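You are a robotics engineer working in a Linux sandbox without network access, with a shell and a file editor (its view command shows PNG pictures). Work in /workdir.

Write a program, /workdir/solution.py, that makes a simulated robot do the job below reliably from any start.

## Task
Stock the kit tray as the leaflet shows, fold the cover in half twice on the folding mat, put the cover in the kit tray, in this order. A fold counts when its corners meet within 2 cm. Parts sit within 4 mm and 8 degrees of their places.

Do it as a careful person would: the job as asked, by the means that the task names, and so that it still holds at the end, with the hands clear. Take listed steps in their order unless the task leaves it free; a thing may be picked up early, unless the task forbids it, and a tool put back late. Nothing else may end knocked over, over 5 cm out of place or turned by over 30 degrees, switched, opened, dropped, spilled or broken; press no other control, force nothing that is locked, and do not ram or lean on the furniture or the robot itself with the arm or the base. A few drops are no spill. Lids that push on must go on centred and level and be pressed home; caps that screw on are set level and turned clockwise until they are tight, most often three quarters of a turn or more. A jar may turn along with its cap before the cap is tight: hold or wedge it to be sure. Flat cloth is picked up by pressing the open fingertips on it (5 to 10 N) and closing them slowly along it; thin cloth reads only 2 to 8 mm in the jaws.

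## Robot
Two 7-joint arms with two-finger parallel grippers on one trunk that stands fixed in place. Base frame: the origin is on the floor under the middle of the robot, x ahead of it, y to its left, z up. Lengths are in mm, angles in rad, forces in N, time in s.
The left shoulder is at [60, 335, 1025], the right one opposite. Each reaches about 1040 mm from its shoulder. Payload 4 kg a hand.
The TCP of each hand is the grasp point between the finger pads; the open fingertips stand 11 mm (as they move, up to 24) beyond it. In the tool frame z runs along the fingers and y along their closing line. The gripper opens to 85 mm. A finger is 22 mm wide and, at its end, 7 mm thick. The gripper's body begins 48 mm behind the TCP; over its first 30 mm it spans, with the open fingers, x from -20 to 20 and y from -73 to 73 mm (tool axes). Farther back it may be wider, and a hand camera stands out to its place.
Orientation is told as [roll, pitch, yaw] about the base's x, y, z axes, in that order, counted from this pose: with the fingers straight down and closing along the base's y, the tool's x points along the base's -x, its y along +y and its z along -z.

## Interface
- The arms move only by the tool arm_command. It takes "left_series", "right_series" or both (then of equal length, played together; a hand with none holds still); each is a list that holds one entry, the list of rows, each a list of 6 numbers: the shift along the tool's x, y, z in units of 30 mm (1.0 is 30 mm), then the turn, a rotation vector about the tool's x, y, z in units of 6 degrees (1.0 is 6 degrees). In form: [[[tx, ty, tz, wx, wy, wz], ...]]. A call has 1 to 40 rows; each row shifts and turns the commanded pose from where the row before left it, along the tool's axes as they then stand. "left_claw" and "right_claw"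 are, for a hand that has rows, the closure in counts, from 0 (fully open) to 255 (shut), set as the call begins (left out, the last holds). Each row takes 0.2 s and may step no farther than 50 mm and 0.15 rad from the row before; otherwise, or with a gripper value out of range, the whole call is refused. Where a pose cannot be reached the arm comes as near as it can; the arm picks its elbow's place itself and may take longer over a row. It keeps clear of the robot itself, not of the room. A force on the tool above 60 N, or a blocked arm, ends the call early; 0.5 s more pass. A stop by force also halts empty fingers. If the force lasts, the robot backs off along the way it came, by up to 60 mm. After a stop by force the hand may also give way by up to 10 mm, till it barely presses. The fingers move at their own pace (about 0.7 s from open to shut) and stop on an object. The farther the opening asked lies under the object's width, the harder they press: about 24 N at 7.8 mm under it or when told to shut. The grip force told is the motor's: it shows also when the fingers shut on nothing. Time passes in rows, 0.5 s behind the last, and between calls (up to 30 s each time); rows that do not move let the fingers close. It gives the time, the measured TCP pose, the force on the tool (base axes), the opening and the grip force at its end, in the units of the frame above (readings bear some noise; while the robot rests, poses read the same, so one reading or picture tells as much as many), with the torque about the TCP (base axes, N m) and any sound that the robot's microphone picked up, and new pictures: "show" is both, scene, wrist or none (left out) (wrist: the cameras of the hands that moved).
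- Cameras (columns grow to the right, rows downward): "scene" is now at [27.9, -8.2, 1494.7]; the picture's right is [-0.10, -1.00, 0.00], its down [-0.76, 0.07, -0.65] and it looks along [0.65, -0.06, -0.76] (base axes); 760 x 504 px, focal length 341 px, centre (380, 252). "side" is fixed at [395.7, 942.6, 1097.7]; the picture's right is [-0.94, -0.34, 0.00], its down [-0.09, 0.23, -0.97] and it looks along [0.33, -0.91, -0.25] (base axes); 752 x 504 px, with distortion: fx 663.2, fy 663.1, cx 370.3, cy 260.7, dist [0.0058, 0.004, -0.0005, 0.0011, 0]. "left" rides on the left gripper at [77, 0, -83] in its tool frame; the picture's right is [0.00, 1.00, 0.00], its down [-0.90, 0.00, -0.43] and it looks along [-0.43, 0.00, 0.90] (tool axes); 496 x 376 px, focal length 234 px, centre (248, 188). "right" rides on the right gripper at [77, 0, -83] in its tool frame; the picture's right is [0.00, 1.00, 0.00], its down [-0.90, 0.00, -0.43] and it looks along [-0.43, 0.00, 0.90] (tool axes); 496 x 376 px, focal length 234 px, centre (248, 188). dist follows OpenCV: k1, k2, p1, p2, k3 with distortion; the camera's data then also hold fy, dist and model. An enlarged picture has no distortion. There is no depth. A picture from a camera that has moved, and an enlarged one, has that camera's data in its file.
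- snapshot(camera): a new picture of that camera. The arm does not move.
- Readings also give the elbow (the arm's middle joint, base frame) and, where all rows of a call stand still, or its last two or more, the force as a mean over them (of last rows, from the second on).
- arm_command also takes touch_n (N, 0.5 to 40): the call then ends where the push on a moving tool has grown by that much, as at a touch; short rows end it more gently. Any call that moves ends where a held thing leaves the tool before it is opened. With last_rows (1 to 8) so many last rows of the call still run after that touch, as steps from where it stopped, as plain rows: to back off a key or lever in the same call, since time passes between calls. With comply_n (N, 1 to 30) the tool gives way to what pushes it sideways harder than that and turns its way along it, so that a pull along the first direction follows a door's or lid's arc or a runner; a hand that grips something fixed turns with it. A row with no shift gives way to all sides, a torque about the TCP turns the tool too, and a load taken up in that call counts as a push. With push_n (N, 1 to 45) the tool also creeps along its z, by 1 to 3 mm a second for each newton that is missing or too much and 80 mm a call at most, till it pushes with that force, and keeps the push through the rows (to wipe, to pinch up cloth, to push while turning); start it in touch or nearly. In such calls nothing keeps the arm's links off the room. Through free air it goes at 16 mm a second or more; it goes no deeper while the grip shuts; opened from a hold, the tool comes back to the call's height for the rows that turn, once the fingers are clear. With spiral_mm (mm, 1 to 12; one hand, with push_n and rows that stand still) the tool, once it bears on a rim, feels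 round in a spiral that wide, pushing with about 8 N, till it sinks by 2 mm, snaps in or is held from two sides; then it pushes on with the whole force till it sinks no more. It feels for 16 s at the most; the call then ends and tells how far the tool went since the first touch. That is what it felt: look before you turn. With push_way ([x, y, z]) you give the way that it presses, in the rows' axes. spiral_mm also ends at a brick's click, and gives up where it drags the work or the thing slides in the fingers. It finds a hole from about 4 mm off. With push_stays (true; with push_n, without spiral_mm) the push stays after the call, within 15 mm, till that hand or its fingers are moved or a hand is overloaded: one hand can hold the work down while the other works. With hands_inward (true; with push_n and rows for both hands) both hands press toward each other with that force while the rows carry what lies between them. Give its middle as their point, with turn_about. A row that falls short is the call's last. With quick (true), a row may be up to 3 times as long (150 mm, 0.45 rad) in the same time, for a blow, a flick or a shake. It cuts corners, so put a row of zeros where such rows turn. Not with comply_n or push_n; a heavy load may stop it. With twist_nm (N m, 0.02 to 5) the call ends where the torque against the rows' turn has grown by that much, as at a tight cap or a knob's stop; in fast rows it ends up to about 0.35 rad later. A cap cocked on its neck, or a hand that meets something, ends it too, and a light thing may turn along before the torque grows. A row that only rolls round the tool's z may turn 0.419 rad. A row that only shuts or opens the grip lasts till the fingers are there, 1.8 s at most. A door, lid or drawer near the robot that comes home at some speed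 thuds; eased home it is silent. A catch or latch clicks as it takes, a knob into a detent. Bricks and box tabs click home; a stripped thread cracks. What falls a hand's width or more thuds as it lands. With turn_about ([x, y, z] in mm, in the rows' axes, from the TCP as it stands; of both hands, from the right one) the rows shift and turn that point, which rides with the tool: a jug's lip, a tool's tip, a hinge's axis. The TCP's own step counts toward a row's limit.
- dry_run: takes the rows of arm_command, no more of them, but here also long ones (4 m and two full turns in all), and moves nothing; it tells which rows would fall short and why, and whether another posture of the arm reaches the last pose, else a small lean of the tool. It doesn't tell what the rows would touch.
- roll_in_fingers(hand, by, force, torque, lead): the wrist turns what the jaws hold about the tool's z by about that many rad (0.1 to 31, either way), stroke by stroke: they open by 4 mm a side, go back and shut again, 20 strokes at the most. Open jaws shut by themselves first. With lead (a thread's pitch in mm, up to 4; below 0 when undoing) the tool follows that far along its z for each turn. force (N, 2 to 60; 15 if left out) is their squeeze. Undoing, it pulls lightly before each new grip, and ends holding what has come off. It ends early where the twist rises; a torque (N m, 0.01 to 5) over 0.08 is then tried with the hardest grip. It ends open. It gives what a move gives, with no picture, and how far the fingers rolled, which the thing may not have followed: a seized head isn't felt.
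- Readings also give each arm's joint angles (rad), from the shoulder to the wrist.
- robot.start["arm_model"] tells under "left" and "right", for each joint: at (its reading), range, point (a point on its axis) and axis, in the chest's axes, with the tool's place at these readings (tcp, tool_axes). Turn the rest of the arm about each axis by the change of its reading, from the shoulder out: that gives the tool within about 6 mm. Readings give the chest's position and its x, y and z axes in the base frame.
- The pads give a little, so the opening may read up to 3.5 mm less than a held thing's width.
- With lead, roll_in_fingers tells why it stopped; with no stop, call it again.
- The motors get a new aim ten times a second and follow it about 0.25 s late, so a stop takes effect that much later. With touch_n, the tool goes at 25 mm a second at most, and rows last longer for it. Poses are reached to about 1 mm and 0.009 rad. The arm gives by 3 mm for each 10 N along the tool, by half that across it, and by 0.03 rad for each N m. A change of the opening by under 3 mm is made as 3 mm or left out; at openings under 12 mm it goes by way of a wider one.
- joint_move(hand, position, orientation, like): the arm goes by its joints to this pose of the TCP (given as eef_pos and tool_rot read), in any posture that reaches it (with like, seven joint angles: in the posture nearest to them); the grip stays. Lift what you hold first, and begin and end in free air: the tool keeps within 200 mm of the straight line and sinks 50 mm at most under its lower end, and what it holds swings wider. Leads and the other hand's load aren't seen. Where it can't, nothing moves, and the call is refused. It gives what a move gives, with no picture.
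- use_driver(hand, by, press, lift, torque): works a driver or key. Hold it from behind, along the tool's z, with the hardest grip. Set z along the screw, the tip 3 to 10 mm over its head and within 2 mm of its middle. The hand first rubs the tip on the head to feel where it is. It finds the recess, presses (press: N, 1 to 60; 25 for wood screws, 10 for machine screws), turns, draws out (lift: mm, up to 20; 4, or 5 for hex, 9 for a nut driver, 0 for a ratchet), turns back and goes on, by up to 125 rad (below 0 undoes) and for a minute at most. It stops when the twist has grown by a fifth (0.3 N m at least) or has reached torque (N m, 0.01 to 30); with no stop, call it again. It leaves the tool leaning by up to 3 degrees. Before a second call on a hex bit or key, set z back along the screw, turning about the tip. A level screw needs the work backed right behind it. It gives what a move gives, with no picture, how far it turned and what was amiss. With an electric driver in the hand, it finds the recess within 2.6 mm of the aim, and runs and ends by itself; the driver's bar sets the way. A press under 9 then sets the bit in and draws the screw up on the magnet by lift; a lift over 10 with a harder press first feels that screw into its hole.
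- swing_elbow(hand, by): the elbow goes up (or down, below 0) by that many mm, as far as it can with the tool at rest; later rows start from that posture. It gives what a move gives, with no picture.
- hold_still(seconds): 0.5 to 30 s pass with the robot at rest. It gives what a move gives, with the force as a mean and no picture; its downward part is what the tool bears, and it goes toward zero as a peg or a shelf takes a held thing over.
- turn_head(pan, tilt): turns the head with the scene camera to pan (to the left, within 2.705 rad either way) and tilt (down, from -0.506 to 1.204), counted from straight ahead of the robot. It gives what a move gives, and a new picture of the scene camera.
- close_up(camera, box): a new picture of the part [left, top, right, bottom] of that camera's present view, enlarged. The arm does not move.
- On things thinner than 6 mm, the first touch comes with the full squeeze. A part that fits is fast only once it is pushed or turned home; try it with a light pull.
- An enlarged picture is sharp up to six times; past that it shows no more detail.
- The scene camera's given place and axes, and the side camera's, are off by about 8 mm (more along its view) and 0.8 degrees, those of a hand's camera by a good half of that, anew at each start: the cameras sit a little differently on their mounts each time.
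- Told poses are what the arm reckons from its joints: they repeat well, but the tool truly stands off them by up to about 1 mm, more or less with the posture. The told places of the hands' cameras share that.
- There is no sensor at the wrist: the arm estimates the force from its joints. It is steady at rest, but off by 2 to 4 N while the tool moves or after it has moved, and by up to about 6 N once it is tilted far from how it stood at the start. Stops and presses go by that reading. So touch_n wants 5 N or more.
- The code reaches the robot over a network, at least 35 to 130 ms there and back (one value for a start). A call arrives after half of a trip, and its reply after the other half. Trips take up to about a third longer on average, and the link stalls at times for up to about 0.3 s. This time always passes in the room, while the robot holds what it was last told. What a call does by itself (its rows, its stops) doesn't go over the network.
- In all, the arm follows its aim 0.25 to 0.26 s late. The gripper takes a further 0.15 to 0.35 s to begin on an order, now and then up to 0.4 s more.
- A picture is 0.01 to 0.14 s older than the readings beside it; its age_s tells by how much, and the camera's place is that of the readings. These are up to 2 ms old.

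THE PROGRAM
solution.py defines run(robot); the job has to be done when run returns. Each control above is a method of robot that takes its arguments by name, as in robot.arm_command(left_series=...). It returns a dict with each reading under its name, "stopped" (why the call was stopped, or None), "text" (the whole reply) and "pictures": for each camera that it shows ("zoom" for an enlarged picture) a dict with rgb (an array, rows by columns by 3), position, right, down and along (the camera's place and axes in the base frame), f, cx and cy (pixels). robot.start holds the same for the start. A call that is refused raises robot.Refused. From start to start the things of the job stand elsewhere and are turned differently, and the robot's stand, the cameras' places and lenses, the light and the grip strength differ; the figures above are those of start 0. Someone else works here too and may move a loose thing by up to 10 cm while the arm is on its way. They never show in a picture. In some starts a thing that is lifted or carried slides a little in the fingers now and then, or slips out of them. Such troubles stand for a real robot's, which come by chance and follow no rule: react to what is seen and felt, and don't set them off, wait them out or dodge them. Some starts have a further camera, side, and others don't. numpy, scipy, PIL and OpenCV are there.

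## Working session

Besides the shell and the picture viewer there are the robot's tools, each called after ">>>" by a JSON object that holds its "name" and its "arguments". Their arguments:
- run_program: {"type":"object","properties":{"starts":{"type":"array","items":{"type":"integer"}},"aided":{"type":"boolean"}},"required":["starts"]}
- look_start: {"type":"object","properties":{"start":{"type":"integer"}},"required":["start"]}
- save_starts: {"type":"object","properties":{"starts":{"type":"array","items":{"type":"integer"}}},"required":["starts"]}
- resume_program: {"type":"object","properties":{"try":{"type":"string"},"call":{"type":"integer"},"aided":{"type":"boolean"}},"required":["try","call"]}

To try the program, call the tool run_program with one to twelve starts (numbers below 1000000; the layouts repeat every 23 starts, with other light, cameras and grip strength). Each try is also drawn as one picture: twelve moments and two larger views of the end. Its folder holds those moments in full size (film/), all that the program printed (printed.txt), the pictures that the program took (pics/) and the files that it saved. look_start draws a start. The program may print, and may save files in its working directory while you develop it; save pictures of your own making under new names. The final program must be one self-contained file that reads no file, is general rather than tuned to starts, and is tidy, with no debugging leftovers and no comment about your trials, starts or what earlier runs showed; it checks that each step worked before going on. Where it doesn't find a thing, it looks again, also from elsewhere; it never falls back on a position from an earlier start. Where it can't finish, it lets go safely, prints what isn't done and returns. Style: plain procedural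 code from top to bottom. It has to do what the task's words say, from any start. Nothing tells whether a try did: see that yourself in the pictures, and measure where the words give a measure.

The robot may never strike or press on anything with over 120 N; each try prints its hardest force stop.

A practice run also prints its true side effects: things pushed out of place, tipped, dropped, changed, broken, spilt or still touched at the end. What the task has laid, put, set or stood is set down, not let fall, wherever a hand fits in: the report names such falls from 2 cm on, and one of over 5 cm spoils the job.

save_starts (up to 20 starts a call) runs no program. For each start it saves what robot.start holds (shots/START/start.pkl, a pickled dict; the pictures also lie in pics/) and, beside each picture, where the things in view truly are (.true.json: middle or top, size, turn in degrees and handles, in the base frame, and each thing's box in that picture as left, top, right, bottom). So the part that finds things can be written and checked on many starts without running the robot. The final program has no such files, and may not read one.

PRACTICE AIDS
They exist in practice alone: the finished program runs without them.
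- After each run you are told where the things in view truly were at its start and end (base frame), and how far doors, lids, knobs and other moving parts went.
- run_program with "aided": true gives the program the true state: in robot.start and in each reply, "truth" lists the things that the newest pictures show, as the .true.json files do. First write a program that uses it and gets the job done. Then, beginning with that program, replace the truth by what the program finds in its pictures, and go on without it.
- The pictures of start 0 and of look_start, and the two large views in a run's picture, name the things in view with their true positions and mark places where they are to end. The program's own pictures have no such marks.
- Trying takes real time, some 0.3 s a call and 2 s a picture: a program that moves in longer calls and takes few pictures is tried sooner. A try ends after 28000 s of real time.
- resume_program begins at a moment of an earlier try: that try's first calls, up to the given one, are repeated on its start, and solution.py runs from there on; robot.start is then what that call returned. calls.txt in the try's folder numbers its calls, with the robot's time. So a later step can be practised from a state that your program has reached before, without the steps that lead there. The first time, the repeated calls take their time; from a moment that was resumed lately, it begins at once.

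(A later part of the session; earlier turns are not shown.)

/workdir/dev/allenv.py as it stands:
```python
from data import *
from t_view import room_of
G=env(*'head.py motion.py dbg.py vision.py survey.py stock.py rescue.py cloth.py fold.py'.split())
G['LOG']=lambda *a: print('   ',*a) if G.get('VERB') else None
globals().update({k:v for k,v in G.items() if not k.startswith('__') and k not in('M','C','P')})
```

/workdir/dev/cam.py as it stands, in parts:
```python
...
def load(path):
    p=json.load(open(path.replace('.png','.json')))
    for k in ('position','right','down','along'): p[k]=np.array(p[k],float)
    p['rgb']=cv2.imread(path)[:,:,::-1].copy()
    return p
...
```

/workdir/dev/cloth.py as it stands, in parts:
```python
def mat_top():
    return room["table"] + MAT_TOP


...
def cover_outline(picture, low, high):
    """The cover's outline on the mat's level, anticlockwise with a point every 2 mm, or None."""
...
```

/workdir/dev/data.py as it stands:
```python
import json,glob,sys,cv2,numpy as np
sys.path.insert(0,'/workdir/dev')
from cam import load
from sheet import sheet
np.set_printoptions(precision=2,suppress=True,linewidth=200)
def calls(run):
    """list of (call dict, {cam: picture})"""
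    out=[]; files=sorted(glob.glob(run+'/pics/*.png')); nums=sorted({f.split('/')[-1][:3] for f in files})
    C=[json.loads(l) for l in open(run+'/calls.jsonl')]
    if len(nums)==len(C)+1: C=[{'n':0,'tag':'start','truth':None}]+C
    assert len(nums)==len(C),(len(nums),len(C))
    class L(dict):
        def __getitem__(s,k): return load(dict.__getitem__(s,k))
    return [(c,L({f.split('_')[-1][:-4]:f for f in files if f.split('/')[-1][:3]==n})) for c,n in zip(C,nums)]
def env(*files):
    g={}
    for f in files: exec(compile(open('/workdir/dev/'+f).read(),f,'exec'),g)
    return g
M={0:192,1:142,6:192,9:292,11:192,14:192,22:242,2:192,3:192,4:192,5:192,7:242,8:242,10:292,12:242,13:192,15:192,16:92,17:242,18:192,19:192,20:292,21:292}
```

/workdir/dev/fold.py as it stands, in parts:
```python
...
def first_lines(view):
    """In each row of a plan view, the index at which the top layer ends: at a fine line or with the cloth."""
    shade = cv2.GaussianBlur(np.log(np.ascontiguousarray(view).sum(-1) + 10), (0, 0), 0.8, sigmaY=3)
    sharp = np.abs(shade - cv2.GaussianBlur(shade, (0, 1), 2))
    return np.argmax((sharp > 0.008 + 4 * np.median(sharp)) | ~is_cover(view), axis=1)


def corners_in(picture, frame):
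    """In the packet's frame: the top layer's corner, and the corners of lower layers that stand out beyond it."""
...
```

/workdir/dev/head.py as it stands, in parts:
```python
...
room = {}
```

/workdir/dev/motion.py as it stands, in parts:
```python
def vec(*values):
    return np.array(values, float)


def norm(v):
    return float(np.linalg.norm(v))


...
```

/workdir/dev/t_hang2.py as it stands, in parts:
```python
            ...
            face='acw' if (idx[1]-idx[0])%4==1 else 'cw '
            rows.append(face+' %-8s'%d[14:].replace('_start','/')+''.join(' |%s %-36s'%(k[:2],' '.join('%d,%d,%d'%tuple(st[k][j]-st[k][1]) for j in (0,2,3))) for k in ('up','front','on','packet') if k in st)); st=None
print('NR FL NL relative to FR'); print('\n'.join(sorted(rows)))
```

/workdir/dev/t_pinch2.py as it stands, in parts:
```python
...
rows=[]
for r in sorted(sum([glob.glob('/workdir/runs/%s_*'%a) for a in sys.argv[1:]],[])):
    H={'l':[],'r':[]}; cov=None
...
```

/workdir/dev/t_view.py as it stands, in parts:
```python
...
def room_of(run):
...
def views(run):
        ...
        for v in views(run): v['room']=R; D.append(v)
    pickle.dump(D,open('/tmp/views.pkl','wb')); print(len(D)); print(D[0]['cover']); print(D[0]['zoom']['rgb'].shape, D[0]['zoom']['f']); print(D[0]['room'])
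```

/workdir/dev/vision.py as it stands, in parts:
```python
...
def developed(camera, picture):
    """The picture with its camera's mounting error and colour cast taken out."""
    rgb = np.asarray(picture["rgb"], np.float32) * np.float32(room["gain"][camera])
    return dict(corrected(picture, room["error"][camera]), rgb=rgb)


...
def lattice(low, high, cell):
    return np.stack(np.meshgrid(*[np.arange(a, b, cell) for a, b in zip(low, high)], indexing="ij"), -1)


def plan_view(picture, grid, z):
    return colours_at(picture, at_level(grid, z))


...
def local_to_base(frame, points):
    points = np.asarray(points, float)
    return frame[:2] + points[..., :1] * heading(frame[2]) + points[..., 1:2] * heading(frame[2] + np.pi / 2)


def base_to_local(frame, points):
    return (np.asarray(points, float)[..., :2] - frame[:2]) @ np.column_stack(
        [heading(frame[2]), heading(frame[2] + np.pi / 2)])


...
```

```bash
cd /workdir/dev; cat > t_lead.py <<'EOF'
from allenv import *
import pickle
V=pickle.load(open('/tmp/laid.pkl','rb'))
def loose_tips(picture, frame):
    outline = cover_outline(picture, frame[:2] - 80, frame[:2] + 80)
    outline = base_to_local(frame, outline)
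    inward = outline @ (1, -1)
    return outline[(inward == minimum_filter1d(inward, 7, mode="wrap")) & (inward < inward.min() + 24)]
def top_lead(picture, frame):
    tips = loose_tips(picture, frame)
    right, left = tips[np.argmin(tips[:, 1])], tips[np.argmax(tips[:, 1])]
    grid = lattice((right[0] - 12, right[1] - 34), (max(left[0], right[0]) + 22, right[1] - 12), 0.4)[::-1].transpose(1, 0, 2)
    top = grid[0, int(np.median(first_lines(plan_view(picture, local_to_base(frame, grid), mat_top() + 1.5)))), 0]
    return np.clip((2 * top - left[0] - right[0]) / max(left[0] - right[0], 6), -1, 1) * (left - right).mean(), tips - right, top - right[0]
for v in V:
    G['room'].clear(); G['room'].update(v['room']); room=G['room']
    goal = room["tray"][0] + 9 - 0.3 * max(room["mat"][1] - 170, 0)
    frame=vec(goal-80,room['mat'][1]-20,0)
    r=v['rel']; t=((r[2]+r[3]-r[0]-r[1])/2)[:2]
    lead,tips,top=top_lead(v['pic'],frame)
    print(v['run'][9:],'%-32s'%v['tag'],'true %5.1f'%t.mean(),t,'est %5.1f'%lead,tips.round().astype(int).tolist(),round(top), (v['nr']+r[:,:2].mean(0)-frame[:2]).round())
EOF
python t_lead.py
```

```text
112 0 off -0.5 roll 0 face acw       true  41.2 [38.5 44. ] est  33.7 [[33, 34], [0, 0]] 34 [-15. -21.]
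112 1 off -0.5 roll 0.7 face acw     true  16.2 [16.5 16. ] est  16.1 [[15, 17], [0, 0]] 20 [-13. -16.]
112 2 off -0.5 roll 1.45 face acw    true -12.2 [-11.5 -13. ] est  -4.6 [[14, 19], [0, 0]] 5 [ -8. -11.]
112 3 off -0.5 roll 0.7 face acw     true  16.5 [16. 17.] est  16.0 [[14, 18], [0, 0]] 16 [-12. -14.]
113 0 off -0.5 roll 0.7 face acw     true  32.5 [20.5 44.5] est  21.1 [[24, 42], [17, 32], [0, 0]] 20 [-15. -25.]
113 1 off -0.5 roll 0 face acw       true  50.2 [37.  63.5] est  33.7 [[39, 58], [0, 0]] 33 [-12. -29.]
113 2 off -0.5 roll 1.45 face acw    true  -6.5 [-10.  -3.] est  -0.0 [[0, 0]] -2 [ -6. -24.]
113 3 off -0.5 roll 0.7 face acw     true  27.8 [21.  34.5] est   9.9 [[31, 36], [20, 26], [0, 0]] 20 [ -4. -20.]
114 0 off -0.5 roll 0.7 face cw      true  15.5 [13.5 17.5] est  19.8 [[20, 23], [0, 0]] 20 [-18. -17.]
114 1 off -0.5 roll 0 face cw        true  35.5 [31.5 39.5] est  36.5 [[33, 40], [0, 0]] 39 [-20. -22.]
114 2 off -0.5 roll 1.45 face cw     true -14.0 [-13. -15.] est  -1.4 [[12, 26], [0, 0]] 6 [-14. -18.]
114 3 off -0.5 roll 0 face cw        true  33.0 [30.5 35.5] est  35.6 [[33, 38], [0, 0]] 38 [-19. -21.]
115 0 off -0.5 roll 0.7 face cw      true  15.5 [15.5 15.5] est  13.6 [[25, 21], [0, 0]] 20 [-13. -16.]
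115 1 off -0.5 roll 0 face cw        true  34.2 [31.  37.5] est  37.3 [[36, 38], [0, 0]] 39 [-17. -24.]
115 2 off -0.5 roll 1.45 face cw     true -15.8 [-15.5 -16. ] est  -0.0 [[0, 0]] -6 [ -4. -10.]
115 3 off -0.5 roll 0 face cw        true  32.2 [29.  35.5] est  33.9 [[32, 35], [0, 0]] 35 [-15. -22.]
116 0 off 9 roll 0.7 face acw        true  13.0 [ 8. 18.] est  19.8 [[12, 27], [0, 0]] 20 [-19. -26.]
116 1 off 9 roll 0 face acw          true  35.0 [26.5 43.5] est   0.0 [[0, 0]] 6 [-19. -29.]
116 2 off 9 roll 1.45 face acw       true -20.5 [-20. -21.] est -15.8 [[27, 24], [17, 13], [0, 0]] 5 [-19. -26.]
116 3 off 9 roll 0 face acw          true  34.8 [28.5 41. ] est  38.9 [[29, 49], [7, 18], [0, 0]] 33 [-22. -29.]
117 0 off -0.5 roll 0.7 face acw     true  23.0 [24. 22.] est  18.5 [[29, 26], [8, 10], [0, 0]] 24 [ -7. -13.]
117 1 off -0.5 roll 0 face acw       true  34.8 [34.  35.5] est  23.8 [[35, 35], [1, 1], [0, 0]] 29 [ -9. -16.]
117 2 off -0.5 roll 1.45 face acw    true  -3.5 [-3. -4.] est  -0.0 [[0, 0]] -2 [-3. -9.]
117 3 off -0.5 roll 0.7 face acw     true  17.0 [17.5 16.5] est  10.7 [[22, 17], [0, 0]] 17 [ -7. -12.]
118 0 off 9 roll 0.7 face acw        true   8.0 [6.5 9.5] est   0.0 [[0, 0]] 11 [-18. -23.]
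118 1 off 9 roll 0 face acw          true  28.5 [24.5 32.5] est  33.2 [[26, 40], [3, 15], [0, 0]] 28 [-18. -24.]
118 2 off 9 roll 1.45 face acw       true -26.2 [-26.  -26.5] est -15.8 [[25, 25], [0, 0]] 5 [ -9. -20.]
118 3 off 9 roll 0.7 face acw        true   0.2 [-0.5  1. ] est   0.0 [[0, 0]] 6 [-15. -22.]
119 0 off 9 roll 0 face cw           true  15.0 [10.5 19.5] est  11.0 [[15, 7], [0, 0]] 15 [-13. -26.]
119 1 off 9 roll 0.7 face cw         true   6.0 [ 1.5 10.5] est   0.0 [[0, 0]] 5 [ -6. -18.]
119 2 off 9 roll 1.45 face cw        true -22.0 [-25.5 -18.5] est -14.6 [[20, 9], [0, 0]] -2 [  3. -15.]
119 3 off 9 roll 0.7 face cw         true   7.8 [8.5 7. ] est  11.9 [[11, 13], [0, 0]] 15 [-11. -19.]
120 0 off 9 roll 0 face cw           true  29.2 [27.  31.5] est  32.8 [[26, 40], [0, 0]] 29 [-17. -24.]
120 1 off 9 roll 0.7 face cw         true  11.0 [13.5  8.5] est  17.7 [[18, 17], [0, 0]] 30 [-16. -22.]
120 2 off 9 roll 1.45 face cw        true -13.0 [ -9. -17.] est  -0.0 [[0, 0]] -3 [ -4. -12.]
120 3 off 9 roll 0 face cw           true  27.0 [27. 27.] est  31.0 [[28, 34], [0, 0]] 28 [-15. -25.]
121 0 off -0.5 roll 0 face cw        true  38.5 [31.5 45.5] est  40.5 [[35, 46], [0, 0]] 40 [-18. -21.]
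121 1 off -0.5 roll 0.7 face cw      true  16.8 [13.  20.5] est  21.1 [[19, 24], [0, 0]] 19 [-15. -17.]
121 2 off -0.5 roll 1.45 face cw     true -16.0 [-17. -15.] est -15.8 [[15, 28], [0, 0]] 2 [-11. -16.]
121 3 off -0.5 roll 0 face cw        true  36.5 [30. 43.] est  38.0 [[33, 43], [0, 0]] 38 [-19. -24.]
123 0 off 9 roll 0.7 face acw        true   9.5 [ 8.5 10.5] est   8.0 [[8, 8], [0, 0]] 12 [-15. -18.]
123 1 off 9 roll 0 face acw          true  24.8 [20.5 29. ] est  24.9 [[19, 31], [0, 0]] 23 [-18. -24.]
123 2 off 9 roll 1.45 face acw       true -26.5 [-27.5 -25.5] est -21.2 [[27, 20], [0, 0]] 1 [ -4. -15.]
123 3 off 9 roll 0.7 face acw        true   4.5 [5. 4.] est   0.0 [[0, 0]] 8 [-14. -19.]
124 0 off -0.5 roll 0 face acw       true  68.0 [77. 59.] est  50.0 [[53, 48], [0, 0]] 53 [-35. -37.]
124 1 off -0.5 roll 0.7 face acw     true  40.8 [53.  28.5] est  30.3 [[40, 21], [0, 0]] 45 [-45. -39.]
124 2 off -0.5 roll 1.45 face acw    true  11.8 [29.5 -6. ] est   0.0 [[0, 0]] 4 [-24. -18.]
124 3 off -0.5 roll 0 face acw       true  50.2 [61.  39.5] est   0.0 [[0, 0]] 12 [-40. -39.]
```

```bash
cd /workdir/dev; cat > t_acc.py <<'EOF'
from allenv import *
from t_view import views
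import pickle,os
if len(sys.argv)>1:
    D=[]
    for pat in sys.argv[1:]:
      for run in sorted(glob.glob('/workdir/runs/%s_*'%pat)):
        try: R=room_of(run)
        except Exception as e: continue
        for v in views(run): v['room']=R; D.append(v)
    pickle.dump(D,open('/tmp/views.pkl','wb'))
D=pickle.load(open('/tmp/views.pkl','rb'))
rows=[]
for v in D:
    G['room'].clear(); G['room'].update(v['room'])
    pic=developed(v['hand'],v['zoom']); top,lower=corners_in(pic,v['frame'])
    c=v['corners']; loc=np.c_[base_to_local(v['frame'],c),c[:,2]-743]
    gap=np.linalg.norm(c[:,None]-c,axis=-1).max(); gap2=np.linalg.norm(c[:,None,:2]-c[:,:2],axis=-1).max()
    way = (lower.min(0) + lower.max(0)) / 2 - top + (3.5, -6 if len(lower) == 1 else -4)
    spread=np.linalg.norm(lower[:, None] - lower, axis=-1).max()
    pts=np.r_[[top+(-2,4)],lower]; est=np.linalg.norm(pts[:,None]-pts,axis=-1).max()
    rows.append((est,'%s #%d %s est %4.1f way %4.1f spr %4.1f TRUE %4.1f (%4.1f) top %s lower %s | %s'%(v['run'][14:].replace('_start','/'),v['n'],v['hand'][0],est,norm(way),spread,gap,gap2,top.round().astype(int).tolist(),lower.round().astype(int).tolist(),' '.join('%d,%d,%d'%tuple(p) for p in loc))))
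for r in sorted(rows): 
    if r[0]<27: print(r[1])
print(len(rows))
EOF
python t_acc.py 050 051 052
```

```text
050/79 #305 r est  0.6 way  1.9 spr  0.0 TRUE 14.8 (14.1) top [14, -11] lower [[12, -6]] | 5,-16,9 8,-2,12 6,-9,12 10,-6,18
051/102 #499 r est  0.6 way  1.9 spr  0.0 TRUE 16.0 (16.0) top [8, -8] lower [[6, -4]] | 20,-2,2 18,-2,3 4,-2,2 6,-3,5
050/92 #269 r est  1.6 way  4.1 spr  0.0 TRUE  7.5 ( 7.2) top [5, -8] lower [[3, -6]] | 8,0,2 2,-3,4 4,-1,5 4,0,8
050/94 #303 l est  1.6 way  4.1 spr  0.0 TRUE  8.2 ( 5.1) top [4, -12] lower [[2, -10]] | 4,-8,0 1,-7,1 6,-6,2 1,-5,7
051/107 #555 r est  1.6 way  3.5 spr  0.0 TRUE  4.1 ( 2.8) top [6, -11] lower [[6, -6]] | 1,-5,5 3,-3,6 2,-4,7 1,-4,9
051/107 #537 l est  1.6 way  3.9 spr  0.0 TRUE 13.7 (13.6) top [3, -8] lower [[2, -4]] | 0,-13,0 4,0,2 2,-2,3 0,-2,3
052/118 #166 l est  1.7 way  4.2 spr  0.0 TRUE  6.4 ( 4.0) top [2, -7] lower [[2, -5]] | 0,-6,0 0,-4,2 0,-4,4 0,-2,5
051/104 #292 r est  2.0 way  1.5 spr  0.0 TRUE  6.4 ( 5.0) top [5, -9] lower [[3, -3]] | 4,1,2 1,0,3 0,0,4 2,-2,6
050/99 #418 r est  2.0 way  2.7 spr  0.0 TRUE 38.3 (38.3) top [7, -7] lower [[6, -1]] | 40,4,2 5,-12,2 7,-1,2 15,-9,14
051/110 #430 r est  2.1 way  4.4 spr  0.0 TRUE 13.6 ( 9.2) top [6, -9] lower [[6, -6]] | 11,-2,2 8,0,9 4,-2,8 2,-4,12
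050/97 #289 r est  2.8 way  3.5 spr  0.0 TRUE 13.7 ( 8.2) top [3, -6] lower [[3, 0]] | 2,-1,2 2,-6,3 0,0,15 1,-8,13
051/109 #267 r est  2.9 way  3.1 spr  0.0 TRUE 10.0 ( 9.8) top [7, -13] lower [[7, -7]] | 3,-9,4 7,0,6 4,-1,5 3,-9,7
051/103 #251 l est  3.4 way  3.6 spr  0.0 TRUE  5.8 ( 4.2) top [1, -9] lower [[1, -2]] | 0,0,1 0,0,3 -1,-2,3 -2,-3,5
051/109 #249 l est  3.6 way  4.7 spr  0.0 TRUE 17.6 (17.5) top [5, -8] lower [[6, -2]] | 1,-13,0 8,2,2 4,0,1 2,-3,4
052/123 #144 l est  3.6 way  2.6 spr  0.0 TRUE 19.7 ( 8.6) top [7, -12] lower [[1, -8]] | 2,-7,0 1,-5,2 10,-2,2 5,-2,19
050/79 #308 r est  3.7 way  5.8 spr  0.0 TRUE 14.8 (14.1) top [8, -5] lower [[9, -2]] | 5,-16,9 8,-2,12 6,-9,12 10,-6,18
050/94 #344 r est  3.7 way  4.9 spr  0.0 TRUE 14.4 ( 8.0) top [11, 0] lower [[7, 1]] | 9,2,2 6,2,4 14,2,6 10,0,16
050/92 #238 l est  4.0 way  4.7 spr  0.0 TRUE  8.2 ( 7.1) top [4, -7] lower [[5, 0]] | 4,0,0 0,-4,2 1,-2,3 1,-3,6
051/103 #269 r est  4.3 way  4.8 spr  0.0 TRUE  7.1 ( 5.0) top [4, -10] lower [[6, -3]] | 3,0,4 0,-3,5 0,-3,7 0,-4,9
050/79 #267 l est  4.3 way  3.7 spr  0.0 TRUE 19.4 (19.4) top [13, -13] lower [[13, -5]] | 6,-20,9 11,-1,10 10,-6,11 9,-9,16
050/92 #241 l est  4.4 way  6.7 spr  0.0 TRUE  8.2 ( 7.1) top [2, -4] lower [[0, -4]] | 4,0,0 0,-4,2 1,-2,3 1,-3,6
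050/98 #290 l est  4.5 way  6.8 spr  0.0 TRUE 14.6 ( 9.1) top [1, -1] lower [[0, -1]] | 5,0,0 7,-1,3 -1,-2,0 1,0,14
051/110 #412 l est  4.7 way  5.5 spr  0.0 TRUE 14.2 (12.2) top [0, -13] lower [[2, -6]] | 7,-5,0 6,0,7 1,-2,6 -3,-6,9
050/97 #254 l est  4.7 way  5.0 spr  0.0 TRUE 20.9 (16.8) top [8, -7] lower [[9, 0]] | 1,-6,0 7,-9,1 10,0,18 4,-15,11
050/97 #286 r est  4.8 way  3.2 spr  0.0 TRUE 13.7 ( 8.2) top [9, -13] lower [[7, -5]] | 2,-1,2 2,-6,3 0,0,15 1,-8,13
051/111 #323 l est  4.8 way  3.0 spr  0.0 TRUE 16.3 (15.6) top [10, -22] lower [[7, -13]] | 5,-12,8 2,-9,12 17,-4,16 4,-13,12
050/93 #335 r est  4.9 way  2.8 spr  0.0 TRUE 14.2 (13.9) top [8, -10] lower [[5, -1]] | 11,-8,2 8,-6,3 0,0,5 3,-9,7
050/92 #263 r est  4.9 way  6.8 spr  0.0 TRUE  7.5 ( 7.2) top [7, -4] lower [[4, -5]] | 8,0,2 2,-3,4 4,-1,5 4,0,8
052/124 #199 l est  4.9 way  6.8 spr  0.0 TRUE 80.8 (80.2) top [10, -14] lower [[7, -15]] | 1,-28,10 6,-13,2 76,0,0 72,-9,7
050/93 #338 r est  5.1 way  7.5 spr  0.0 TRUE 14.2 (13.9) top [2, 0] lower [[2, -1]] | 11,-8,2 8,-6,3 0,0,5 3,-9,7
050/97 #251 l est  5.1 way  3.1 spr  0.0 TRUE 20.9 (16.8) top [8, -15] lower [[5, -6]] | 1,-6,0 7,-9,1 10,0,18 4,-15,11
050/90 #494 r est  5.3 way  3.9 spr  0.0 TRUE 13.6 ( 7.8) top [17, -14] lower [[16, -5]] | 10,-6,2 12,-3,2 6,-7,7 11,-7,15
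050/92 #266 r est  5.3 way  7.6 spr  0.0 TRUE  7.5 ( 7.2) top [6, 0] lower [[4, -1]] | 8,0,2 2,-3,4 4,-1,5 4,0,8
050/94 #306 l est  5.3 way  7.7 spr  0.0 TRUE  8.2 ( 5.1) top [1, -7] lower [[0, -8]] | 4,-8,0 1,-7,1 6,-6,2 1,-5,7
050/79 #270 l est  5.4 way  5.7 spr  0.0 TRUE 19.4 (19.4) top [9, -8] lower [[11, 0]] | 6,-20,9 11,-1,10 10,-6,11 9,-9,16
051/108 #529 r est  5.4 way  7.6 spr  0.0 TRUE 18.8 (15.8) top [8, -10] lower [[11, -7]] | 15,-11,3 9,-14,4 20,-9,14 7,-1,16
050/98 #261 l est  5.8 way  6.4 spr  0.0 TRUE 17.5 (15.0) top [-2, -10] lower [[0, -3]] | 5,1,0 7,-1,2 0,-1,1 -3,-11,9
051/104 #274 l est  5.9 way  8.4 spr  0.0 TRUE 11.2 (11.2) top [7, 1] lower [[7, -1]] | 6,0,0 4,-1,1 3,-1,2 13,3,3
050/90 #456 l est  6.0 way  5.8 spr  0.0 TRUE 15.8 (11.0) top [1, -11] lower [[2, -3]] | 1,-1,0 6,-4,2 0,-12,4 0,-10,13
051/108 #511 l est  6.0 way  7.8 spr  0.0 TRUE 24.4 (17.5) top [4, -5] lower [[8, -1]] | 5,-8,1 1,-11,4 15,-8,15 5,5,21
050/98 #287 l est  6.1 way  6.4 spr  0.0 TRUE 14.6 ( 9.1) top [5, -5] lower [[-2, -5]] | 5,0,0 7,-1,3 -1,-2,0 1,0,14
050/94 #293 l est  6.1 way  5.5 spr  0.0 TRUE 15.7 (12.8) top [11, -14] lower [[3, -11]] | 4,-8,0 1,-8,2 12,-5,1 11,0,11
050/95 #348 l est  6.5 way  4.4 spr  0.0 TRUE 20.9 (14.6) top [16, -1] lower [[13, 10]] | 20,2,0 21,1,2 12,9,4 15,-4,19
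050/90 #497 r est  6.8 way  9.3 spr  0.0 TRUE 13.6 ( 7.8) top [7, -7] lower [[9, -8]] | 10,-6,2 12,-3,2 6,-7,7 11,-7,15
050/93 #313 l est  7.2 way  9.3 spr  0.0 TRUE  9.4 ( 8.9) top [3, 7] lower [[1, 4]] | 6,0,0 4,0,1 -1,3,3 2,5,2
050/94 #341 r est  7.3 way  5.2 spr  0.0 TRUE 14.4 ( 8.0) top [17, -7] lower [[8, 1]] | 9,2,2 6,2,4 14,2,6 10,0,16
050/98 #258 l est  7.4 way  6.1 spr  0.0 TRUE 17.5 (15.0) top [1, -15] lower [[1, -4]] | 5,1,0 7,-1,2 0,-1,1 -3,-11,9
050/94 #328 r est  7.6 way  6.5 spr  0.0 TRUE 15.2 (11.7) top [7, -9] lower [[7, 2]] | 9,2,2 6,2,5 12,1,6 6,-8,12
050/97 #267 l est  7.6 way  9.8 spr  0.0 TRUE 19.2 (14.1) top [11, 8] lower [[10, 5]] | 1,-6,0 6,-9,1 7,1,13 9,4,14
051/111 #341 r est  7.7 way  5.3 spr  0.0 TRUE 17.9 (16.5) top [11, -20] lower [[5, -9]] | 5,-4,9 1,-2,12 17,0,19 6,-10,10
051/111 #313 l est  7.9 way  8.6 spr  0.0 TRUE 15.8 (15.7) top [14, -12] lower [[7, -13]] | 4,-11,8 2,-8,12 16,-2,10 11,-4,9
050/92 #244 l est  8.3 way  7.9 spr  0.0 TRUE  8.2 ( 7.1) top [2, -10] lower [[5, 1]] | 4,0,0 0,-4,2 1,-2,3 1,-3,6
050/99 #415 r est  9.2 way  6.7 spr  0.0 TRUE 38.3 (38.3) top [18, -14] lower [[11, -2]] | 40,4,2 5,-12,2 7,-1,2 15,-9,14
051/102 #479 r est  9.2 way  8.2 spr  0.0 TRUE 17.0 (17.0) top [16, -7] lower [[5, -4]] | 20,-1,2 18,-1,3 3,-2,2 12,-2,10
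050/79 #292 r est 10.2 way  9.9 spr  0.0 TRUE 15.8 (15.3) top [5, -15] lower [[9, -3]] | 5,-16,9 8,-2,12 7,-9,12 4,-17,16
050/94 #325 r est 10.4 way  8.5 spr  0.0 TRUE 15.2 (11.7) top [10, -15] lower [[8, -1]] | 9,2,2 6,2,5 12,1,6 6,-8,12
050/95 #361 l est 10.5 way  8.2 spr  0.0 TRUE 23.1 (19.9) top [23, 7] lower [[18, 21]] | 20,2,0 21,1,2 17,20,3 23,6,20
050/97 #238 l est 10.6 way  9.6 spr  0.0 TRUE 27.9 (24.2) top [2, -20] lower [[4, -6]] | 1,-6,0 8,-8,1 10,-1,19 0,-22,5
050/99 #385 l est 10.8 way 10.8 spr  0.0 TRUE 38.8 (38.8) top [23, -9] lower [[12, -11]] | 44,-5,0 9,-21,0 13,-10,1 25,-8,13
050/90 #453 l est 11.2 way  9.3 spr  0.0 TRUE 15.8 (11.0) top [5, -17] lower [[3, -1]] | 1,-1,0 6,-4,2 0,-12,4 0,-10,13
050/95 #383 r est 11.3 way 10.7 spr  0.0 TRUE 31.2 (31.1) top [3, -17] lower [[7, -3]] | 7,-33,2 7,-33,3 5,-2,4 2,-19,14
050/94 #287 l est 11.8 way 12.0 spr  0.0 TRUE 15.7 (12.8) top [14, -8] lower [[2, -11]] | 4,-8,0 1,-8,2 12,-5,1 11,0,11
050/96 #350 l est 11.8 way  4.7 spr 11.8 TRUE 27.5 (13.2) top [10, -8] lower [[16, 0], [5, -5]] | 16,1,0 18,-3,1 5,-5,9 13,-9,25
050/93 #341 r est 11.8 way 10.4 spr  0.0 TRUE 14.2 (13.9) top [3, -18] lower [[4, -2]] | 11,-8,2 8,-6,3 0,0,5 3,-9,7
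051/105 #457 l est 11.8 way  9.6 spr  0.0 TRUE 20.3 (19.0) top [9, -18] lower [[4, -3]] | 3,-1,0 5,-4,2 6,-3,14 4,-20,7
050/95 #345 l est 12.0 way  9.5 spr  0.0 TRUE 20.9 (14.6) top [21, -6] lower [[14, 9]] | 20,2,0 21,1,2 12,9,4 15,-4,19
050/93 #316 l est 12.0 way 14.1 spr  0.0 TRUE  9.4 ( 8.9) top [2, 12] lower [[0, 4]] | 6,0,0 4,0,1 -1,3,3 2,5,2
050/98 #274 l est 12.0 way  6.4 spr  9.1 TRUE 17.7 (10.8) top [13, -5] lower [[7, 0], [0, -7]] | 5,0,0 7,-1,4 0,-4,3 8,1,17
050/79 #289 r est 12.2 way 11.3 spr  0.0 TRUE 15.8 (15.3) top [9, -21] lower [[12, -6]] | 5,-16,9 8,-2,12 7,-9,12 4,-17,16
050/96 #337 l est 12.2 way  2.7 spr 12.2 TRUE 25.7 (14.0) top [16, -6] lower [[16, 0], [5, -7]] | 16,1,0 19,-4,1 5,-5,11 18,-7,24
050/99 #382 l est 12.5 way 10.9 spr  0.0 TRUE 38.8 (38.8) top [27, -17] lower [[13, -12]] | 44,-5,0 9,-21,0 13,-10,1 25,-8,13
050/98 #264 l est 12.6 way 11.5 spr  0.0 TRUE 17.5 (15.0) top [-2, -19] lower [[1, -3]] | 5,1,0 7,-1,2 0,-1,1 -3,-11,9
050/93 #300 l est 12.6 way 11.3 spr  0.0 TRUE 26.5 (26.5) top [-2, -19] lower [[0, -3]] | 6,0,0 5,0,4 -1,-2,5 -1,-25,5
050/98 #328 r est 12.9 way 14.2 spr  0.0 TRUE 14.5 (11.7) top [12, -1] lower [[4, -9]] | 11,0,2 13,-2,6 3,-8,4 12,-1,13
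050/98 #325 r est 13.0 way  6.1 spr 11.7 TRUE 14.5 (11.7) top [16, -6] lower [[12, -2], [4, -11]] | 11,0,2 13,-2,6 3,-8,4 12,-1,13
050/99 #431 r est 13.2 way 11.2 spr  0.0 TRUE 38.6 (38.6) top [26, -11] lower [[12, -2]] | 41,3,2 5,-12,2 6,-3,2 23,-4,15
051/102 #489 r est 13.3 way 10.9 spr  0.0 TRUE 23.8 (23.3) top [14, -19] lower [[6, -3]] | 20,-1,2 18,-1,3 4,-1,2 10,-22,7
050/97 #292 r est 13.4 way 12.1 spr  0.0 TRUE 13.7 ( 8.2) top [3, -23] lower [[5, -7]] | 2,-1,2 2,-6,3 0,0,15 1,-8,13
050/98 #277 l est 13.4 way 14.4 spr  0.0 TRUE 17.7 (10.8) top [9, 1] lower [[-1, -6]] | 5,0,0 7,-1,4 0,-4,3 8,1,17
050/94 #290 l est 13.4 way 14.6 spr  0.0 TRUE 15.7 (12.8) top [10, -3] lower [[2, -10]] | 4,-8,0 1,-8,2 12,-5,1 11,0,11
050/90 #481 r est 13.6 way 13.7 spr  0.0 TRUE 25.5 (22.5) top [1, -22] lower [[10, -9]] | 10,-5,2 13,-3,2 7,-8,7 0,-21,14
050/79 #254 l est 13.9 way 13.6 spr  0.0 TRUE 18.6 (18.4) top [2, -16] lower [[10, -1]] | 5,-19,9 10,-1,8 10,-5,9 0,-17,11
051/108 #491 l est 14.0 way 14.0 spr  0.0 TRUE 20.8 (17.0) top [16, -8] lower [[2, -11]] | 6,-8,3 1,-11,5 13,-8,14 16,-3,17
050/96 #334 l est 14.1 way  9.0 spr 14.1 TRUE 25.7 (14.0) top [21, -16] lower [[17, 0], [8, -11]] | 16,1,0 19,-4,1 5,-5,11 18,-7,24
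050/99 #434 r est 14.2 way 13.3 spr  0.0 TRUE 38.6 (38.6) top [22, -4] lower [[6, -3]] | 41,3,2 5,-12,2 6,-3,2 23,-4,15
050/95 #380 r est 14.3 way 12.7 spr  0.0 TRUE 31.2 (31.1) top [8, -21] lower [[9, -3]] | 7,-33,2 7,-33,3 5,-2,4 2,-19,14
051/102 #461 l est 14.3 way  4.2 spr 14.3 TRUE 16.1 (13.9) top [28, -9] lower [[27, -3], [13, -8]] | 26,-2,0 26,-3,1 13,-6,1 24,-3,12
050/94 #331 r est 14.5 way 13.0 spr  0.0 TRUE 15.2 (11.7) top [6, -19] lower [[8, -1]] | 9,2,2 6,2,5 12,1,6 6,-8,12
050/79 #295 r est 14.7 way 14.0 spr  0.0 TRUE 15.8 (15.3) top [5, -26] lower [[11, -10]] | 5,-16,9 8,-2,12 7,-9,12 4,-17,16
051/106 #427 l est 15.0 way 10.3 spr 11.3 TRUE 15.7 (15.2) top [2, -21] lower [[9, -5], [2, -13]] | 8,-3,0 14,-4,1 0,-10,3 3,-14,6
051/107 #405 l est 15.2 way 13.4 spr  0.0 TRUE 21.9 (21.8) top [2, -22] lower [[1, -3]] | 9,0,2 4,-8,4 0,0,5 5,-21,6
050/98 #312 r est 15.3 way 15.0 spr  0.0 TRUE 19.7 (17.0) top [4, -16] lower [[12, 0]] | 11,0,2 13,-3,6 3,-9,4 3,-15,12
050/91 #318 r est 15.4 way  6.5 spr 15.4 TRUE 17.2 (16.1) top [12, -24] lower [[9, -7], [3, -21]] | -1,-20,2 5,-5,3 6,-13,5 4,-15,17
050/99 #421 r est 15.6 way 13.2 spr  0.0 TRUE 38.3 (38.3) top [14, -22] lower [[7, -4]] | 40,4,2 5,-12,2 7,-1,2 15,-9,14
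050/99 #372 l est 15.6 way 14.9 spr  0.0 TRUE 40.2 (40.2) top [31, -10] lower [[14, -10]] | 44,-5,0 8,-22,0 13,-9,2 32,-8,14
050/97 #264 l est 15.6 way 16.4 spr  0.0 TRUE 19.2 (14.1) top [16, 2] lower [[4, -6]] | 1,-6,0 6,-9,1 7,1,13 9,4,14
050/91 #305 r est 15.8 way  7.4 spr 15.8 TRUE 23.5 (21.2) top [6, -27] lower [[7, -8], [1, -22]] | -2,-19,2 5,-5,5 7,-13,6 3,-27,15
050/97 #235 l est 15.8 way 14.1 spr  0.0 TRUE 27.9 (24.2) top [4, -26] lower [[4, -6]] | 1,-6,0 8,-8,1 10,-1,19 0,-22,5
051/107 #395 l est 16.0 way 14.0 spr  0.0 TRUE 20.9 (20.2) top [4, -23] lower [[1, -3]] | 9,0,2 4,-8,4 0,-2,5 2,-19,7
051/105 #573 l est 16.2 way  1.5 spr 16.2 TRUE 24.9 (23.3) top [6, -15] lower [[6, -2], [0, -17]] | -1,-17,0 5,0,0 19,-8,2 0,-5,18
050/95 #358 l est 16.3 way 13.8 spr  0.0 TRUE 23.1 (19.9) top [28, 1] lower [[19, 20]] | 20,2,0 21,1,2 17,20,3 23,6,20
050/98 #309 r est 16.3 way 11.3 spr 11.5 TRUE 19.7 (17.0) top [8, -21] lower [[12, -2], [5, -12]] | 11,0,2 13,-3,6 3,-9,4 3,-15,12
050/91 #321 r est 16.4 way  2.5 spr 16.4 TRUE 17.2 (16.1) top [7, -16] lower [[8, -7], [2, -22]] | -1,-20,2 5,-5,3 6,-13,5 4,-15,17
052/119 #163 l est 16.6 way 10.5 spr 15.8 TRUE 18.1 (16.6) top [11, -26] lower [[12, -5], [2, -17]] | 0,-17,2 2,-15,2 10,-4,5 10,-16,17
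050/93 #297 l est 16.7 way 14.9 spr  0.0 TRUE 26.5 (26.5) top [1, -26] lower [[0, -5]] | 6,0,0 5,0,4 -1,-2,5 -1,-25,5
051/105 #563 l est 17.3 way  9.6 spr 17.3 TRUE 27.3 (23.3) top [16, -15] lower [[7, -1], [0, -17]] | -1,-17,0 5,0,0 19,-8,3 9,-10,24
050/79 #251 l est 17.4 way 16.9 spr  0.0 TRUE 18.6 (18.4) top [5, -20] lower [[13, -3]] | 5,-19,9 10,-1,8 10,-5,9 0,-17,11
050/96 #401 r est 17.5 way 18.6 spr  0.0 TRUE 24.2 (18.9) top [-2, -7] lower [[13, 1]] | 12,2,2 13,-3,4 -4,-7,8 5,-5,24
051/108 #260 l est 17.8 way 18.7 spr  0.0 TRUE 20.3 (19.1) top [18, -1] lower [[5, -11]] | 14,0,0 12,-1,10 3,-7,12 16,6,19
050/79 #257 l est 18.1 way 17.5 spr  0.0 TRUE 18.6 (18.4) top [3, -24] lower [[12, -6]] | 5,-19,9 10,-1,8 10,-5,9 0,-17,11
050/96 #347 l est 18.1 way 12.5 spr 13.8 TRUE 27.5 (13.2) top [15, -20] lower [[17, 1], [8, -9]] | 16,1,0 18,-3,1 5,-5,9 13,-9,25
050/90 #459 l est 18.8 way 17.3 spr  0.0 TRUE 15.8 (11.0) top [2, -23] lower [[4, -1]] | 1,-1,0 6,-4,2 0,-12,4 0,-10,13
051/105 #467 l est 19.1 way 16.9 spr  0.0 TRUE 25.5 (25.0) top [10, -25] lower [[4, -3]] | 3,-1,0 5,-4,2 6,-3,14 4,-26,5
050/91 #280 l est 19.6 way  4.8 spr 19.6 TRUE 19.2 (19.2) top [11, -8] lower [[13, 0], [3, -17]] | 1,-16,0 10,0,0 12,-7,2 9,-8,12
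051/105 #447 l est 19.8 way 18.4 spr  0.0 TRUE 26.6 (25.7) top [1, -25] lower [[5, -2]] | 3,-1,0 5,-5,2 7,-5,15 -2,-26,2
050/91 #277 l est 20.0 way  4.3 spr 20.0 TRUE 19.2 (19.2) top [16, -14] lower [[14, 0], [3, -17]] | 1,-16,0 10,0,0 12,-7,2 9,-8,12
051/106 #284 l est 20.1 way 14.6 spr 14.9 TRUE 25.0 (22.0) top [17, -26] lower [[23, -4], [11, -12]] | 23,-3,0 21,-6,0 8,-8,8 12,-22,12
050/91 #308 r est 20.2 way 13.8 spr 14.0 TRUE 23.5 (21.2) top [7, -34] lower [[7, -10], [1, -22]] | -2,-19,2 5,-5,5 7,-13,6 3,-27,15
050/96 #398 r est 20.2 way  9.8 spr 20.2 TRUE 24.2 (18.9) top [6, -18] lower [[14, 1], [-2, -12]] | 12,2,2 13,-3,4 -4,-7,8 5,-5,24
050/91 #302 r est 20.4 way 14.7 spr 14.0 TRUE 23.5 (21.2) top [12, -34] lower [[9, -9], [2, -22]] | -2,-19,2 5,-5,5 7,-13,6 3,-27,15
050/91 #283 l est 20.5 way  9.0 spr 20.5 TRUE 19.2 (19.2) top [11, -22] lower [[13, 0], [2, -17]] | 1,-16,0 10,0,0 12,-7,2 9,-8,12
050/95 #386 r est 20.5 way 19.3 spr  0.0 TRUE 31.2 (31.1) top [3, -27] lower [[8, -4]] | 7,-33,2 7,-33,3 5,-2,4 2,-19,14
050/90 #478 r est 21.0 way 20.2 spr  0.0 TRUE 25.5 (22.5) top [6, -28] lower [[15, -6]] | 10,-5,2 13,-3,2 7,-8,7 0,-21,14
051/107 #385 l est 21.3 way 20.1 spr  0.0 TRUE 27.6 (27.5) top [-5, -29] lower [[1, -5]] | 9,0,2 4,-8,5 0,-2,6 -5,-23,5
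050/97 #241 l est 22.5 way 21.0 spr  0.0 TRUE 27.9 (24.2) top [2, -31] lower [[5, -5]] | 1,-6,0 8,-8,1 10,-1,19 0,-22,5
052/117 #184 l est 23.5 way 24.0 spr  0.0 TRUE 26.2 (24.8) top [20, -8] lower [[2, -20]] | 0,-19,2 0,-19,4 18,-4,6 16,-3,14
052/112 #162 l est 24.1 way  9.1 spr 24.1 TRUE 27.5 (27.0) top [23, -14] lower [[22, -8], [6, -27]] | 3,-24,10 5,-21,10 21,-4,5 20,-8,6
050/98 #315 r est 24.4 way 18.2 spr 13.9 TRUE 19.7 (17.0) top [4, -28] lower [[12, -2], [4, -13]] | 11,0,2 13,-3,6 3,-9,4 3,-15,12
051/108 #270 l est 24.7 way 15.5 spr 17.6 TRUE 29.7 (29.5) top [27, -4] lower [[14, 1], [4, -14]] | 14,0,0 13,-2,11 2,-8,14 28,5,17
051/106 #417 l est 24.9 way 20.2 spr 10.9 TRUE 26.9 (26.9) top [1, -30] lower [[10, -4], [3, -12]] | 8,-3,0 16,-4,1 1,-8,5 -1,-25,1
051/105 #621 r est 25.2 way 23.3 spr  0.0 TRUE 32.4 (32.2) top [15, -32] lower [[13, -3]] | 6,-12,2 9,0,4 23,-2,5 6,-30,9
051/104 #264 l est 25.6 way 24.4 spr  0.0 TRUE 26.6 (26.6) top [0, -28] lower [[8, 0]] | 6,0,0 4,-2,1 4,-2,3 -2,-24,0
051/105 #601 r est 25.6 way 24.0 spr  0.0 TRUE 32.0 (29.2) top [10, -34] lower [[12, -4]] | 5,-12,2 9,-2,4 23,-6,5 3,-27,18
050/62 #283 l est 26.1 way 12.7 spr 26.1 TRUE 30.2 (28.8) top [10, -21] lower [[29, -10], [10, -27]] | 35,-15,2 26,-11,16 9,-27,11 20,-17,22
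051/105 #611 r est 26.4 way 24.4 spr  0.0 TRUE 42.6 (42.2) top [15, -35] lower [[12, -5]] | 5,-13,2 9,-1,4 23,-7,5 -2,-41,11
173
```

```bash
cd /workdir/dev; cat t_flat.py; python t_fold.py 050 047 052 | cut -c1-200
```

```text
# dataset: wrist pictures before the first fold with hang mismatch
from data import *
import re,pickle
from t_view import room_of
def pts(l): return np.array(eval(re.search(r'\[\[.*?\]\]',l).group(0)),float)
D=[]
for pat in sys.argv[1:]:
  for d in sorted(glob.glob('/workdir/runs/%s*'%pat)):
    L=open(d+'/log.txt').read().split('\n'); C={c['n']:(c,p) for c,p in calls(d)}; R=room_of(d)
    for i,l in enumerate(L):
        if l.startswith('C flat'):
            n=int(re.search(r'#(\d+)',l)[1]); o=pts(l); c=o.mean(0)
            idx=[int(np.argmax((o-c)[:,:2]@w)) for w in ((-1,-1),(1,-1),(1,1),(-1,1))]
            e=dict(run=d[14:].replace('_start','/'),room=R,flat=o[idx],scene=C[n][1]['zoom'],idx=idx,pin={},al=[]); cur=o[idx]
            for k in range(i+1,len(L)):
                s=L[k]
                if s.startswith(('== spread','C packet')):
                    if s.startswith('C packet'): e['packet']=pts(s)[idx]; m=int(re.search(r'#(\d+)',s)[1]); e['packet_pic']=C[m][1]['zoom']
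                    break
                if s.startswith('C along') and 'None' not in s: v=re.findall(r'\[(.*?)\]',s); e['al'].append((np.array(v[0].split(),float),float(s.split(']')[1].split('[')[0]),np.array(v[1].split(),float)))
                if s.startswith('      cover'): cur=pts(s)[idx]
                if s.startswith('#') and 'push_n' in s and 'claw=255' in s and 'strip' not in e:
                    e['pin']['left' if '|l' in s else 'right']=np.array(eval(re.search(r'\|. (\[.*?\])',s)[1])); e['pinched']=pts(L[k+1])[idx] if L[k+1].startswith('      cover') else cur
                if s.startswith('      cover') and 'hang' not in e and pts(s)[:,2].min()>750 and len(e['pin'])==2: e['hang']=cur
                if s.startswith('C strip'):
                    e['strip']=pts(s)[idx]; m=int(re.search(r'#(\d+)',s)[1]); e['strip_pic']=C[m][1]['zoom']
                    for q in range(m+1,m+5):
                        if q in C and 'left' in C[q][1]: e['strip_left']=C[q][1]['left']; break
            if 'hang' in e and 'strip' in e:
                for q in range(n+1,n+6):
                    if q in C:
                        for h in C[q][1]:
                            if h in('left','right') and h not in e: e[h]=C[q][1][h]
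                D.append(e)
pickle.dump(D,open('/tmp/flat.pkl','wb'))
for e in D:
    h=e['hang'];p=e['pinched'];s=e['strip']
    pre=lambda n,f,q:(p[f,0]-q[0])-(q[0]-p[n,0])
    ov=lambda c:(489-c[0])+max(0,741-c[2])*0.9
    pk=e.get('packet')
    print(e['run'],'hang L%+3d R%+3d'%(h[3,2]-h[2,2],h[0,2]-h[1,2]),'pinched L%+3d R%+3d'%(pre(3,2,e['pin']['left']),pre(0,1,e['pin']['right'])),'strip overhang NL%3d FL%3d NR%3d FR%3d'%(ov(s[3]),ov(s[2]),ov(s[0]),ov(s[1])),'shear L%+3d R%+3d'%(s[2,1]-s[3,1],s[1,1]-s[0,1]), '' if pk is None else ' pac '+' '.join('%d,%d,%d'%tuple(q-pk[0]) for q in pk[1:])+' low %d'%np.linalg.norm(pk[:3,None]-pk[:3],axis=-1).max())

050/62 n3 flat 3,3,0 3,6,0 -7,-13,0 0,4,0 | strip R 3,-13,1 L 5,-24,-32 | pac -10,3,13 -25,-16,9 -24,-11,18 gap 31
050/62 n5 flat 4,5,0 0,13,11 0,-19,2 -3,0,0 | strip R -5,-5,-32 L -8,-12,-7 | pac -9,-4,10 -48,-28,6 -42,-25,2 gap 55
050/79 n3 flat 4,1,-2 -2,1,12 3,-3,0 -5,0,5 | strip R 0,-11,-2 L 5,-4,-7 | pac 4,18,-1 4,14,0 -5,2,2 gap 18 | end 2,14,3 1,7,3 -1,-1,7 gap 15
050/90 n5 flat 2,0,9 -2,14,1 -2,-14,14 2,0,1 | strip R 4,0,-3 L 14,-3,-11 | pac 6,-2,2 0,-11,4 0,-9,13 gap 15 | end 3,2,0 -3,-4,5 -9,-17,12 gap 25
050/91 n4 flat 7,1,6 -5,6,16 -3,-7,12 1,0,0 | strip R 7,-8,-5 L 11,-8,-9 | pac 9,17,0 11,9,2 8,8,12 gap 19 | end 8,13,3 10,5,4 5,-8,13 gap 23
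050/92 n2 flat 2,-2,-1 -4,4,14 4,-3,5 -3,0,0 | strip R 12,-2,-7 L 2,-2,-4 | pac -5,-5,2 -4,-3,3 -4,-4,6 gap 8 | end -6,-4,2 -4,-2,3 -4,-1,6 gap 7
050/93 n4 flat 2,0,4 -6,8,15 0,-2,0 4,-6,0 | strip R 9,-2,-12 L -2,10,-3 | pac -1,1,4 -7,-2,5 -6,-25,5 gap 26 | end -3,1,1 -12,7,3 -8,-2,5 gap 14
050/94 n5 flat 11,12,17 -1,1,14 -7,-14,11 -2,0,0 | strip R 16,-21,-30 L 12,-12,-9 | pac -3,0,2 8,3,1 7,8,11 gap 15 | end -3,0,3 3,-1,4 -3,-11,10 gap 15
050/95 n6 flat -1,-2,2 -1,7,14 2,-4,1 0,-1,9 | strip R 2,3,0 L 4,6,-5 | pac 1,-2,2 -13,-7,4 -22,-34,8 gap 41 | end 0,0,1 -3,31,2 -6,14,12 gap 31
050/96 n5 flat 0,-3,0 -5,8,10 1,-2,14 3,-2,8 | strip R 3,9,4 L 9,8,-22 | pac 4,-6,2 -9,-5,11 -19,-31,13 gap 38 | end 3,-7,1 -11,-13,9 -8,-29,17 gap 34
050/97 n2 flat -3,-3,-2 0,8,0 4,-3,3 0,-1,0 | strip R 3,11,0 L 1,7,1 | pac 7,-2,1 8,5,19 -2,-17,5 gap 27 | end 1,-5,1 -2,1,13 0,-7,11 gap 13
050/98 n2 flat -2,0,5 4,3,1 0,-5,13 -1,2,2 | strip R 8,1,-7 L 11,1,-12 | pac 2,-3,2 -5,-3,1 -9,-12,9 gap 17 | end 2,-3,4 -8,-9,2 -8,-15,10 gap 19
050/99 n4 flat -2,0,4 5,0,7 -2,-4,16 0,2,0
050/99 n2 flat 2,-2,0 -5,11,1 4,-8,2 -1,0,6 | strip R -17,19,-18 L 8,16,-12 | pac -33,-24,0 -30,-12,2 -31,-48,11 gap 58 | end -32,-22,0 -30,-11,1 -20,-14,14 gap 38 | end -32,-21,0 -32,-10,0 -23,-17,12
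047/63 n3 flat 0,2,-1 5,5,0 -5,-12,7 0,4,7 | strip R 2,-1,-1 L 13,-13,-3 | pac 1,-2,2 2,-9,3 -10,-20,14 gap 26 | end -1,-3,1 1,-6,3 -4,-7,18 gap 19
047/64 n2 flat 4,7,11 1,1,5 -2,-8,13 -2,0,0 | strip R 4,-12,-19 L 11,-3,-7 | pac 9,15,4 5,12,4 2,10,5 gap 17 | end 4,17,3 1,13,3 21,1,11 gap 24
047/66 n4 flat 8,11,7 0,-1,11 -4,-8,13 -3,-1,0 | strip R -4,-25,-13 L 11,-5,-12 | pac 9,16,5 4,10,4 1,8,8 gap 19 | end 7,16,5 6,14,6 1,-2,6 gap 19
047/67 n6 flat 3,-3,2 -7,5,14 1,-2,12 1,0,-3 | strip R 14,4,5 L 7,4,0
047/67 n4 flat 5,0,-2 -4,2,13 -2,-4,14 1,2,-3 | strip R 15,7,-35 L 19,7,4
047/68 n3 flat 1,-1,1 -1,1,14 -4,-1,14 3,1,0 | strip R 12,4,-16 L 6,6,-2 | pac 29,-2,3 -8,-4,-2 -15,-23,-3 gap 49 | end 32,9,3 -5,5,0 18,-23,8 gap 37
047/69 n2 flat -2,-5,0 -5,16,20 4,-6,2 3,-3,5 | strip R 6,5,-4 L 1,4,-14 | pac 3,-2,4 -7,-7,10 -14,-30,11 gap 34 | end 0,11,4 -9,10,9 -16,-23,9 gap 37
047/70 n6 flat 9,9,10 0,4,7 -8,-15,16 -1,2,0 | strip R -26,-3,-30 L 3,5,1 | pac -15,0,0 -14,-4,2 -29,-25,0 gap 38 | end -12,3,0 -12,2,2 -27,-18,1 gap 32
047/71 n4 flat 3,0,0 -5,6,16 -1,-5,13 2,0,0 | strip R 8,5,-1 L 7,5,-4 | pac -3,-9,5 -7,-6,7 -15,-25,0 gap 29 | end -4,-2,4 -8,7,7 -16,-17,0 gap 26
047/85 n3 flat 8,1,0 -4,1,14 -3,-5,16 0,1,0 | strip R 6,-4,-16 L 4,1,-1 | pac -2,2,2 -11,-2,-2 -14,-11,-4 gap 18 | end -3,2,2 -12,0,-1 -13,-6,-1 gap 14
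052/112 n3 flat 6,-2,-2 -8,6,12 4,-3,0 -3,0,0 | strip R 3,-2,-4 L 2,0,-1 | pac 2,4,0 17,21,-5 16,17,-4 gap 27
052/113 n3 flat 13,4,-2 -10,3,10 1,-8,7 -5,0,0 | strip R -15,-7,-18 L 2,0,0 | pac -19,6,10 18,43,1 7,32,0 gap 53
052/114 n3 flat -3,-4,3 -1,12,5 6,-7,0 -2,-1,0 | strip R 7,12,-7 L 0,3,-2 | pac 6,-4,5 33,38,3 34,29,4 gap 50
052/115 n2 flat -2,-4,0 -3,11,17 3,-4,3 2,-2,7 | strip R 9,5,-4 L 4,3,-15 | pac 9,-2,13 33,38,5 34,31,8 gap 50
052/116 n4 flat 6,6,17 0,1,16 -6,-8,13 0,0,7 | strip R 5,-15,-29 L 14,-3,-12 | pac 4,19,6 30,50,0 31,51,9 gap 60
052/117 n4 flat 9,0,10 -8,4,17 2,-6,6 -3,0,7 | strip R 9,-6,-26 L 4,-3,-6 | pac -1,0,2 18,16,4 16,17,12 gap 26
052/118 n3 flat 2,0,2 -1,5,13 2,-6,0 -3,1,0 | strip R 4,-6,0 L 0,-4,0 | pac 0,2,2 -1,1,4 0,4,5 gap 6
052/119 n3 flat -2,2,0 3,3,0 0,-5,12 -1,0,8 | strip R 0,-1,-1 L 11,5,-24 | pac 2,2,0 9,14,3 10,2,15 gap 18
052/120 n3 flat -1,-4,0 -10,18,17 3,-3,0 8,-9,0 | strip R -2,11,-6 L -9,17,-8 | pac 12,1,11 28,35,1 38,20,2 gap 44
052/121 n2 flat 0,-3,5 -2,11,10 0,-7,13 1,0,3 | strip R 7,12,-3 L 8,2,-10 | pac 8,-4,6 34,44,0 34,38,6 gap 55
052/123 n2 flat 8,3,0 -4,0,15 -7,-4,13 4,0,1 | strip R 5,-6,-16 L 15,1,-14 | pac -1,2,2 7,5,2 2,5,19 gap 19
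052/124 n5 flat 0,6,-2 5,0,-2 -5,-7,15 0,0,0 | strip R -2,-13,1 L 7,1,-6 | pac -1,16,-8 61,52,-10 60,42,-3 gap 80
```

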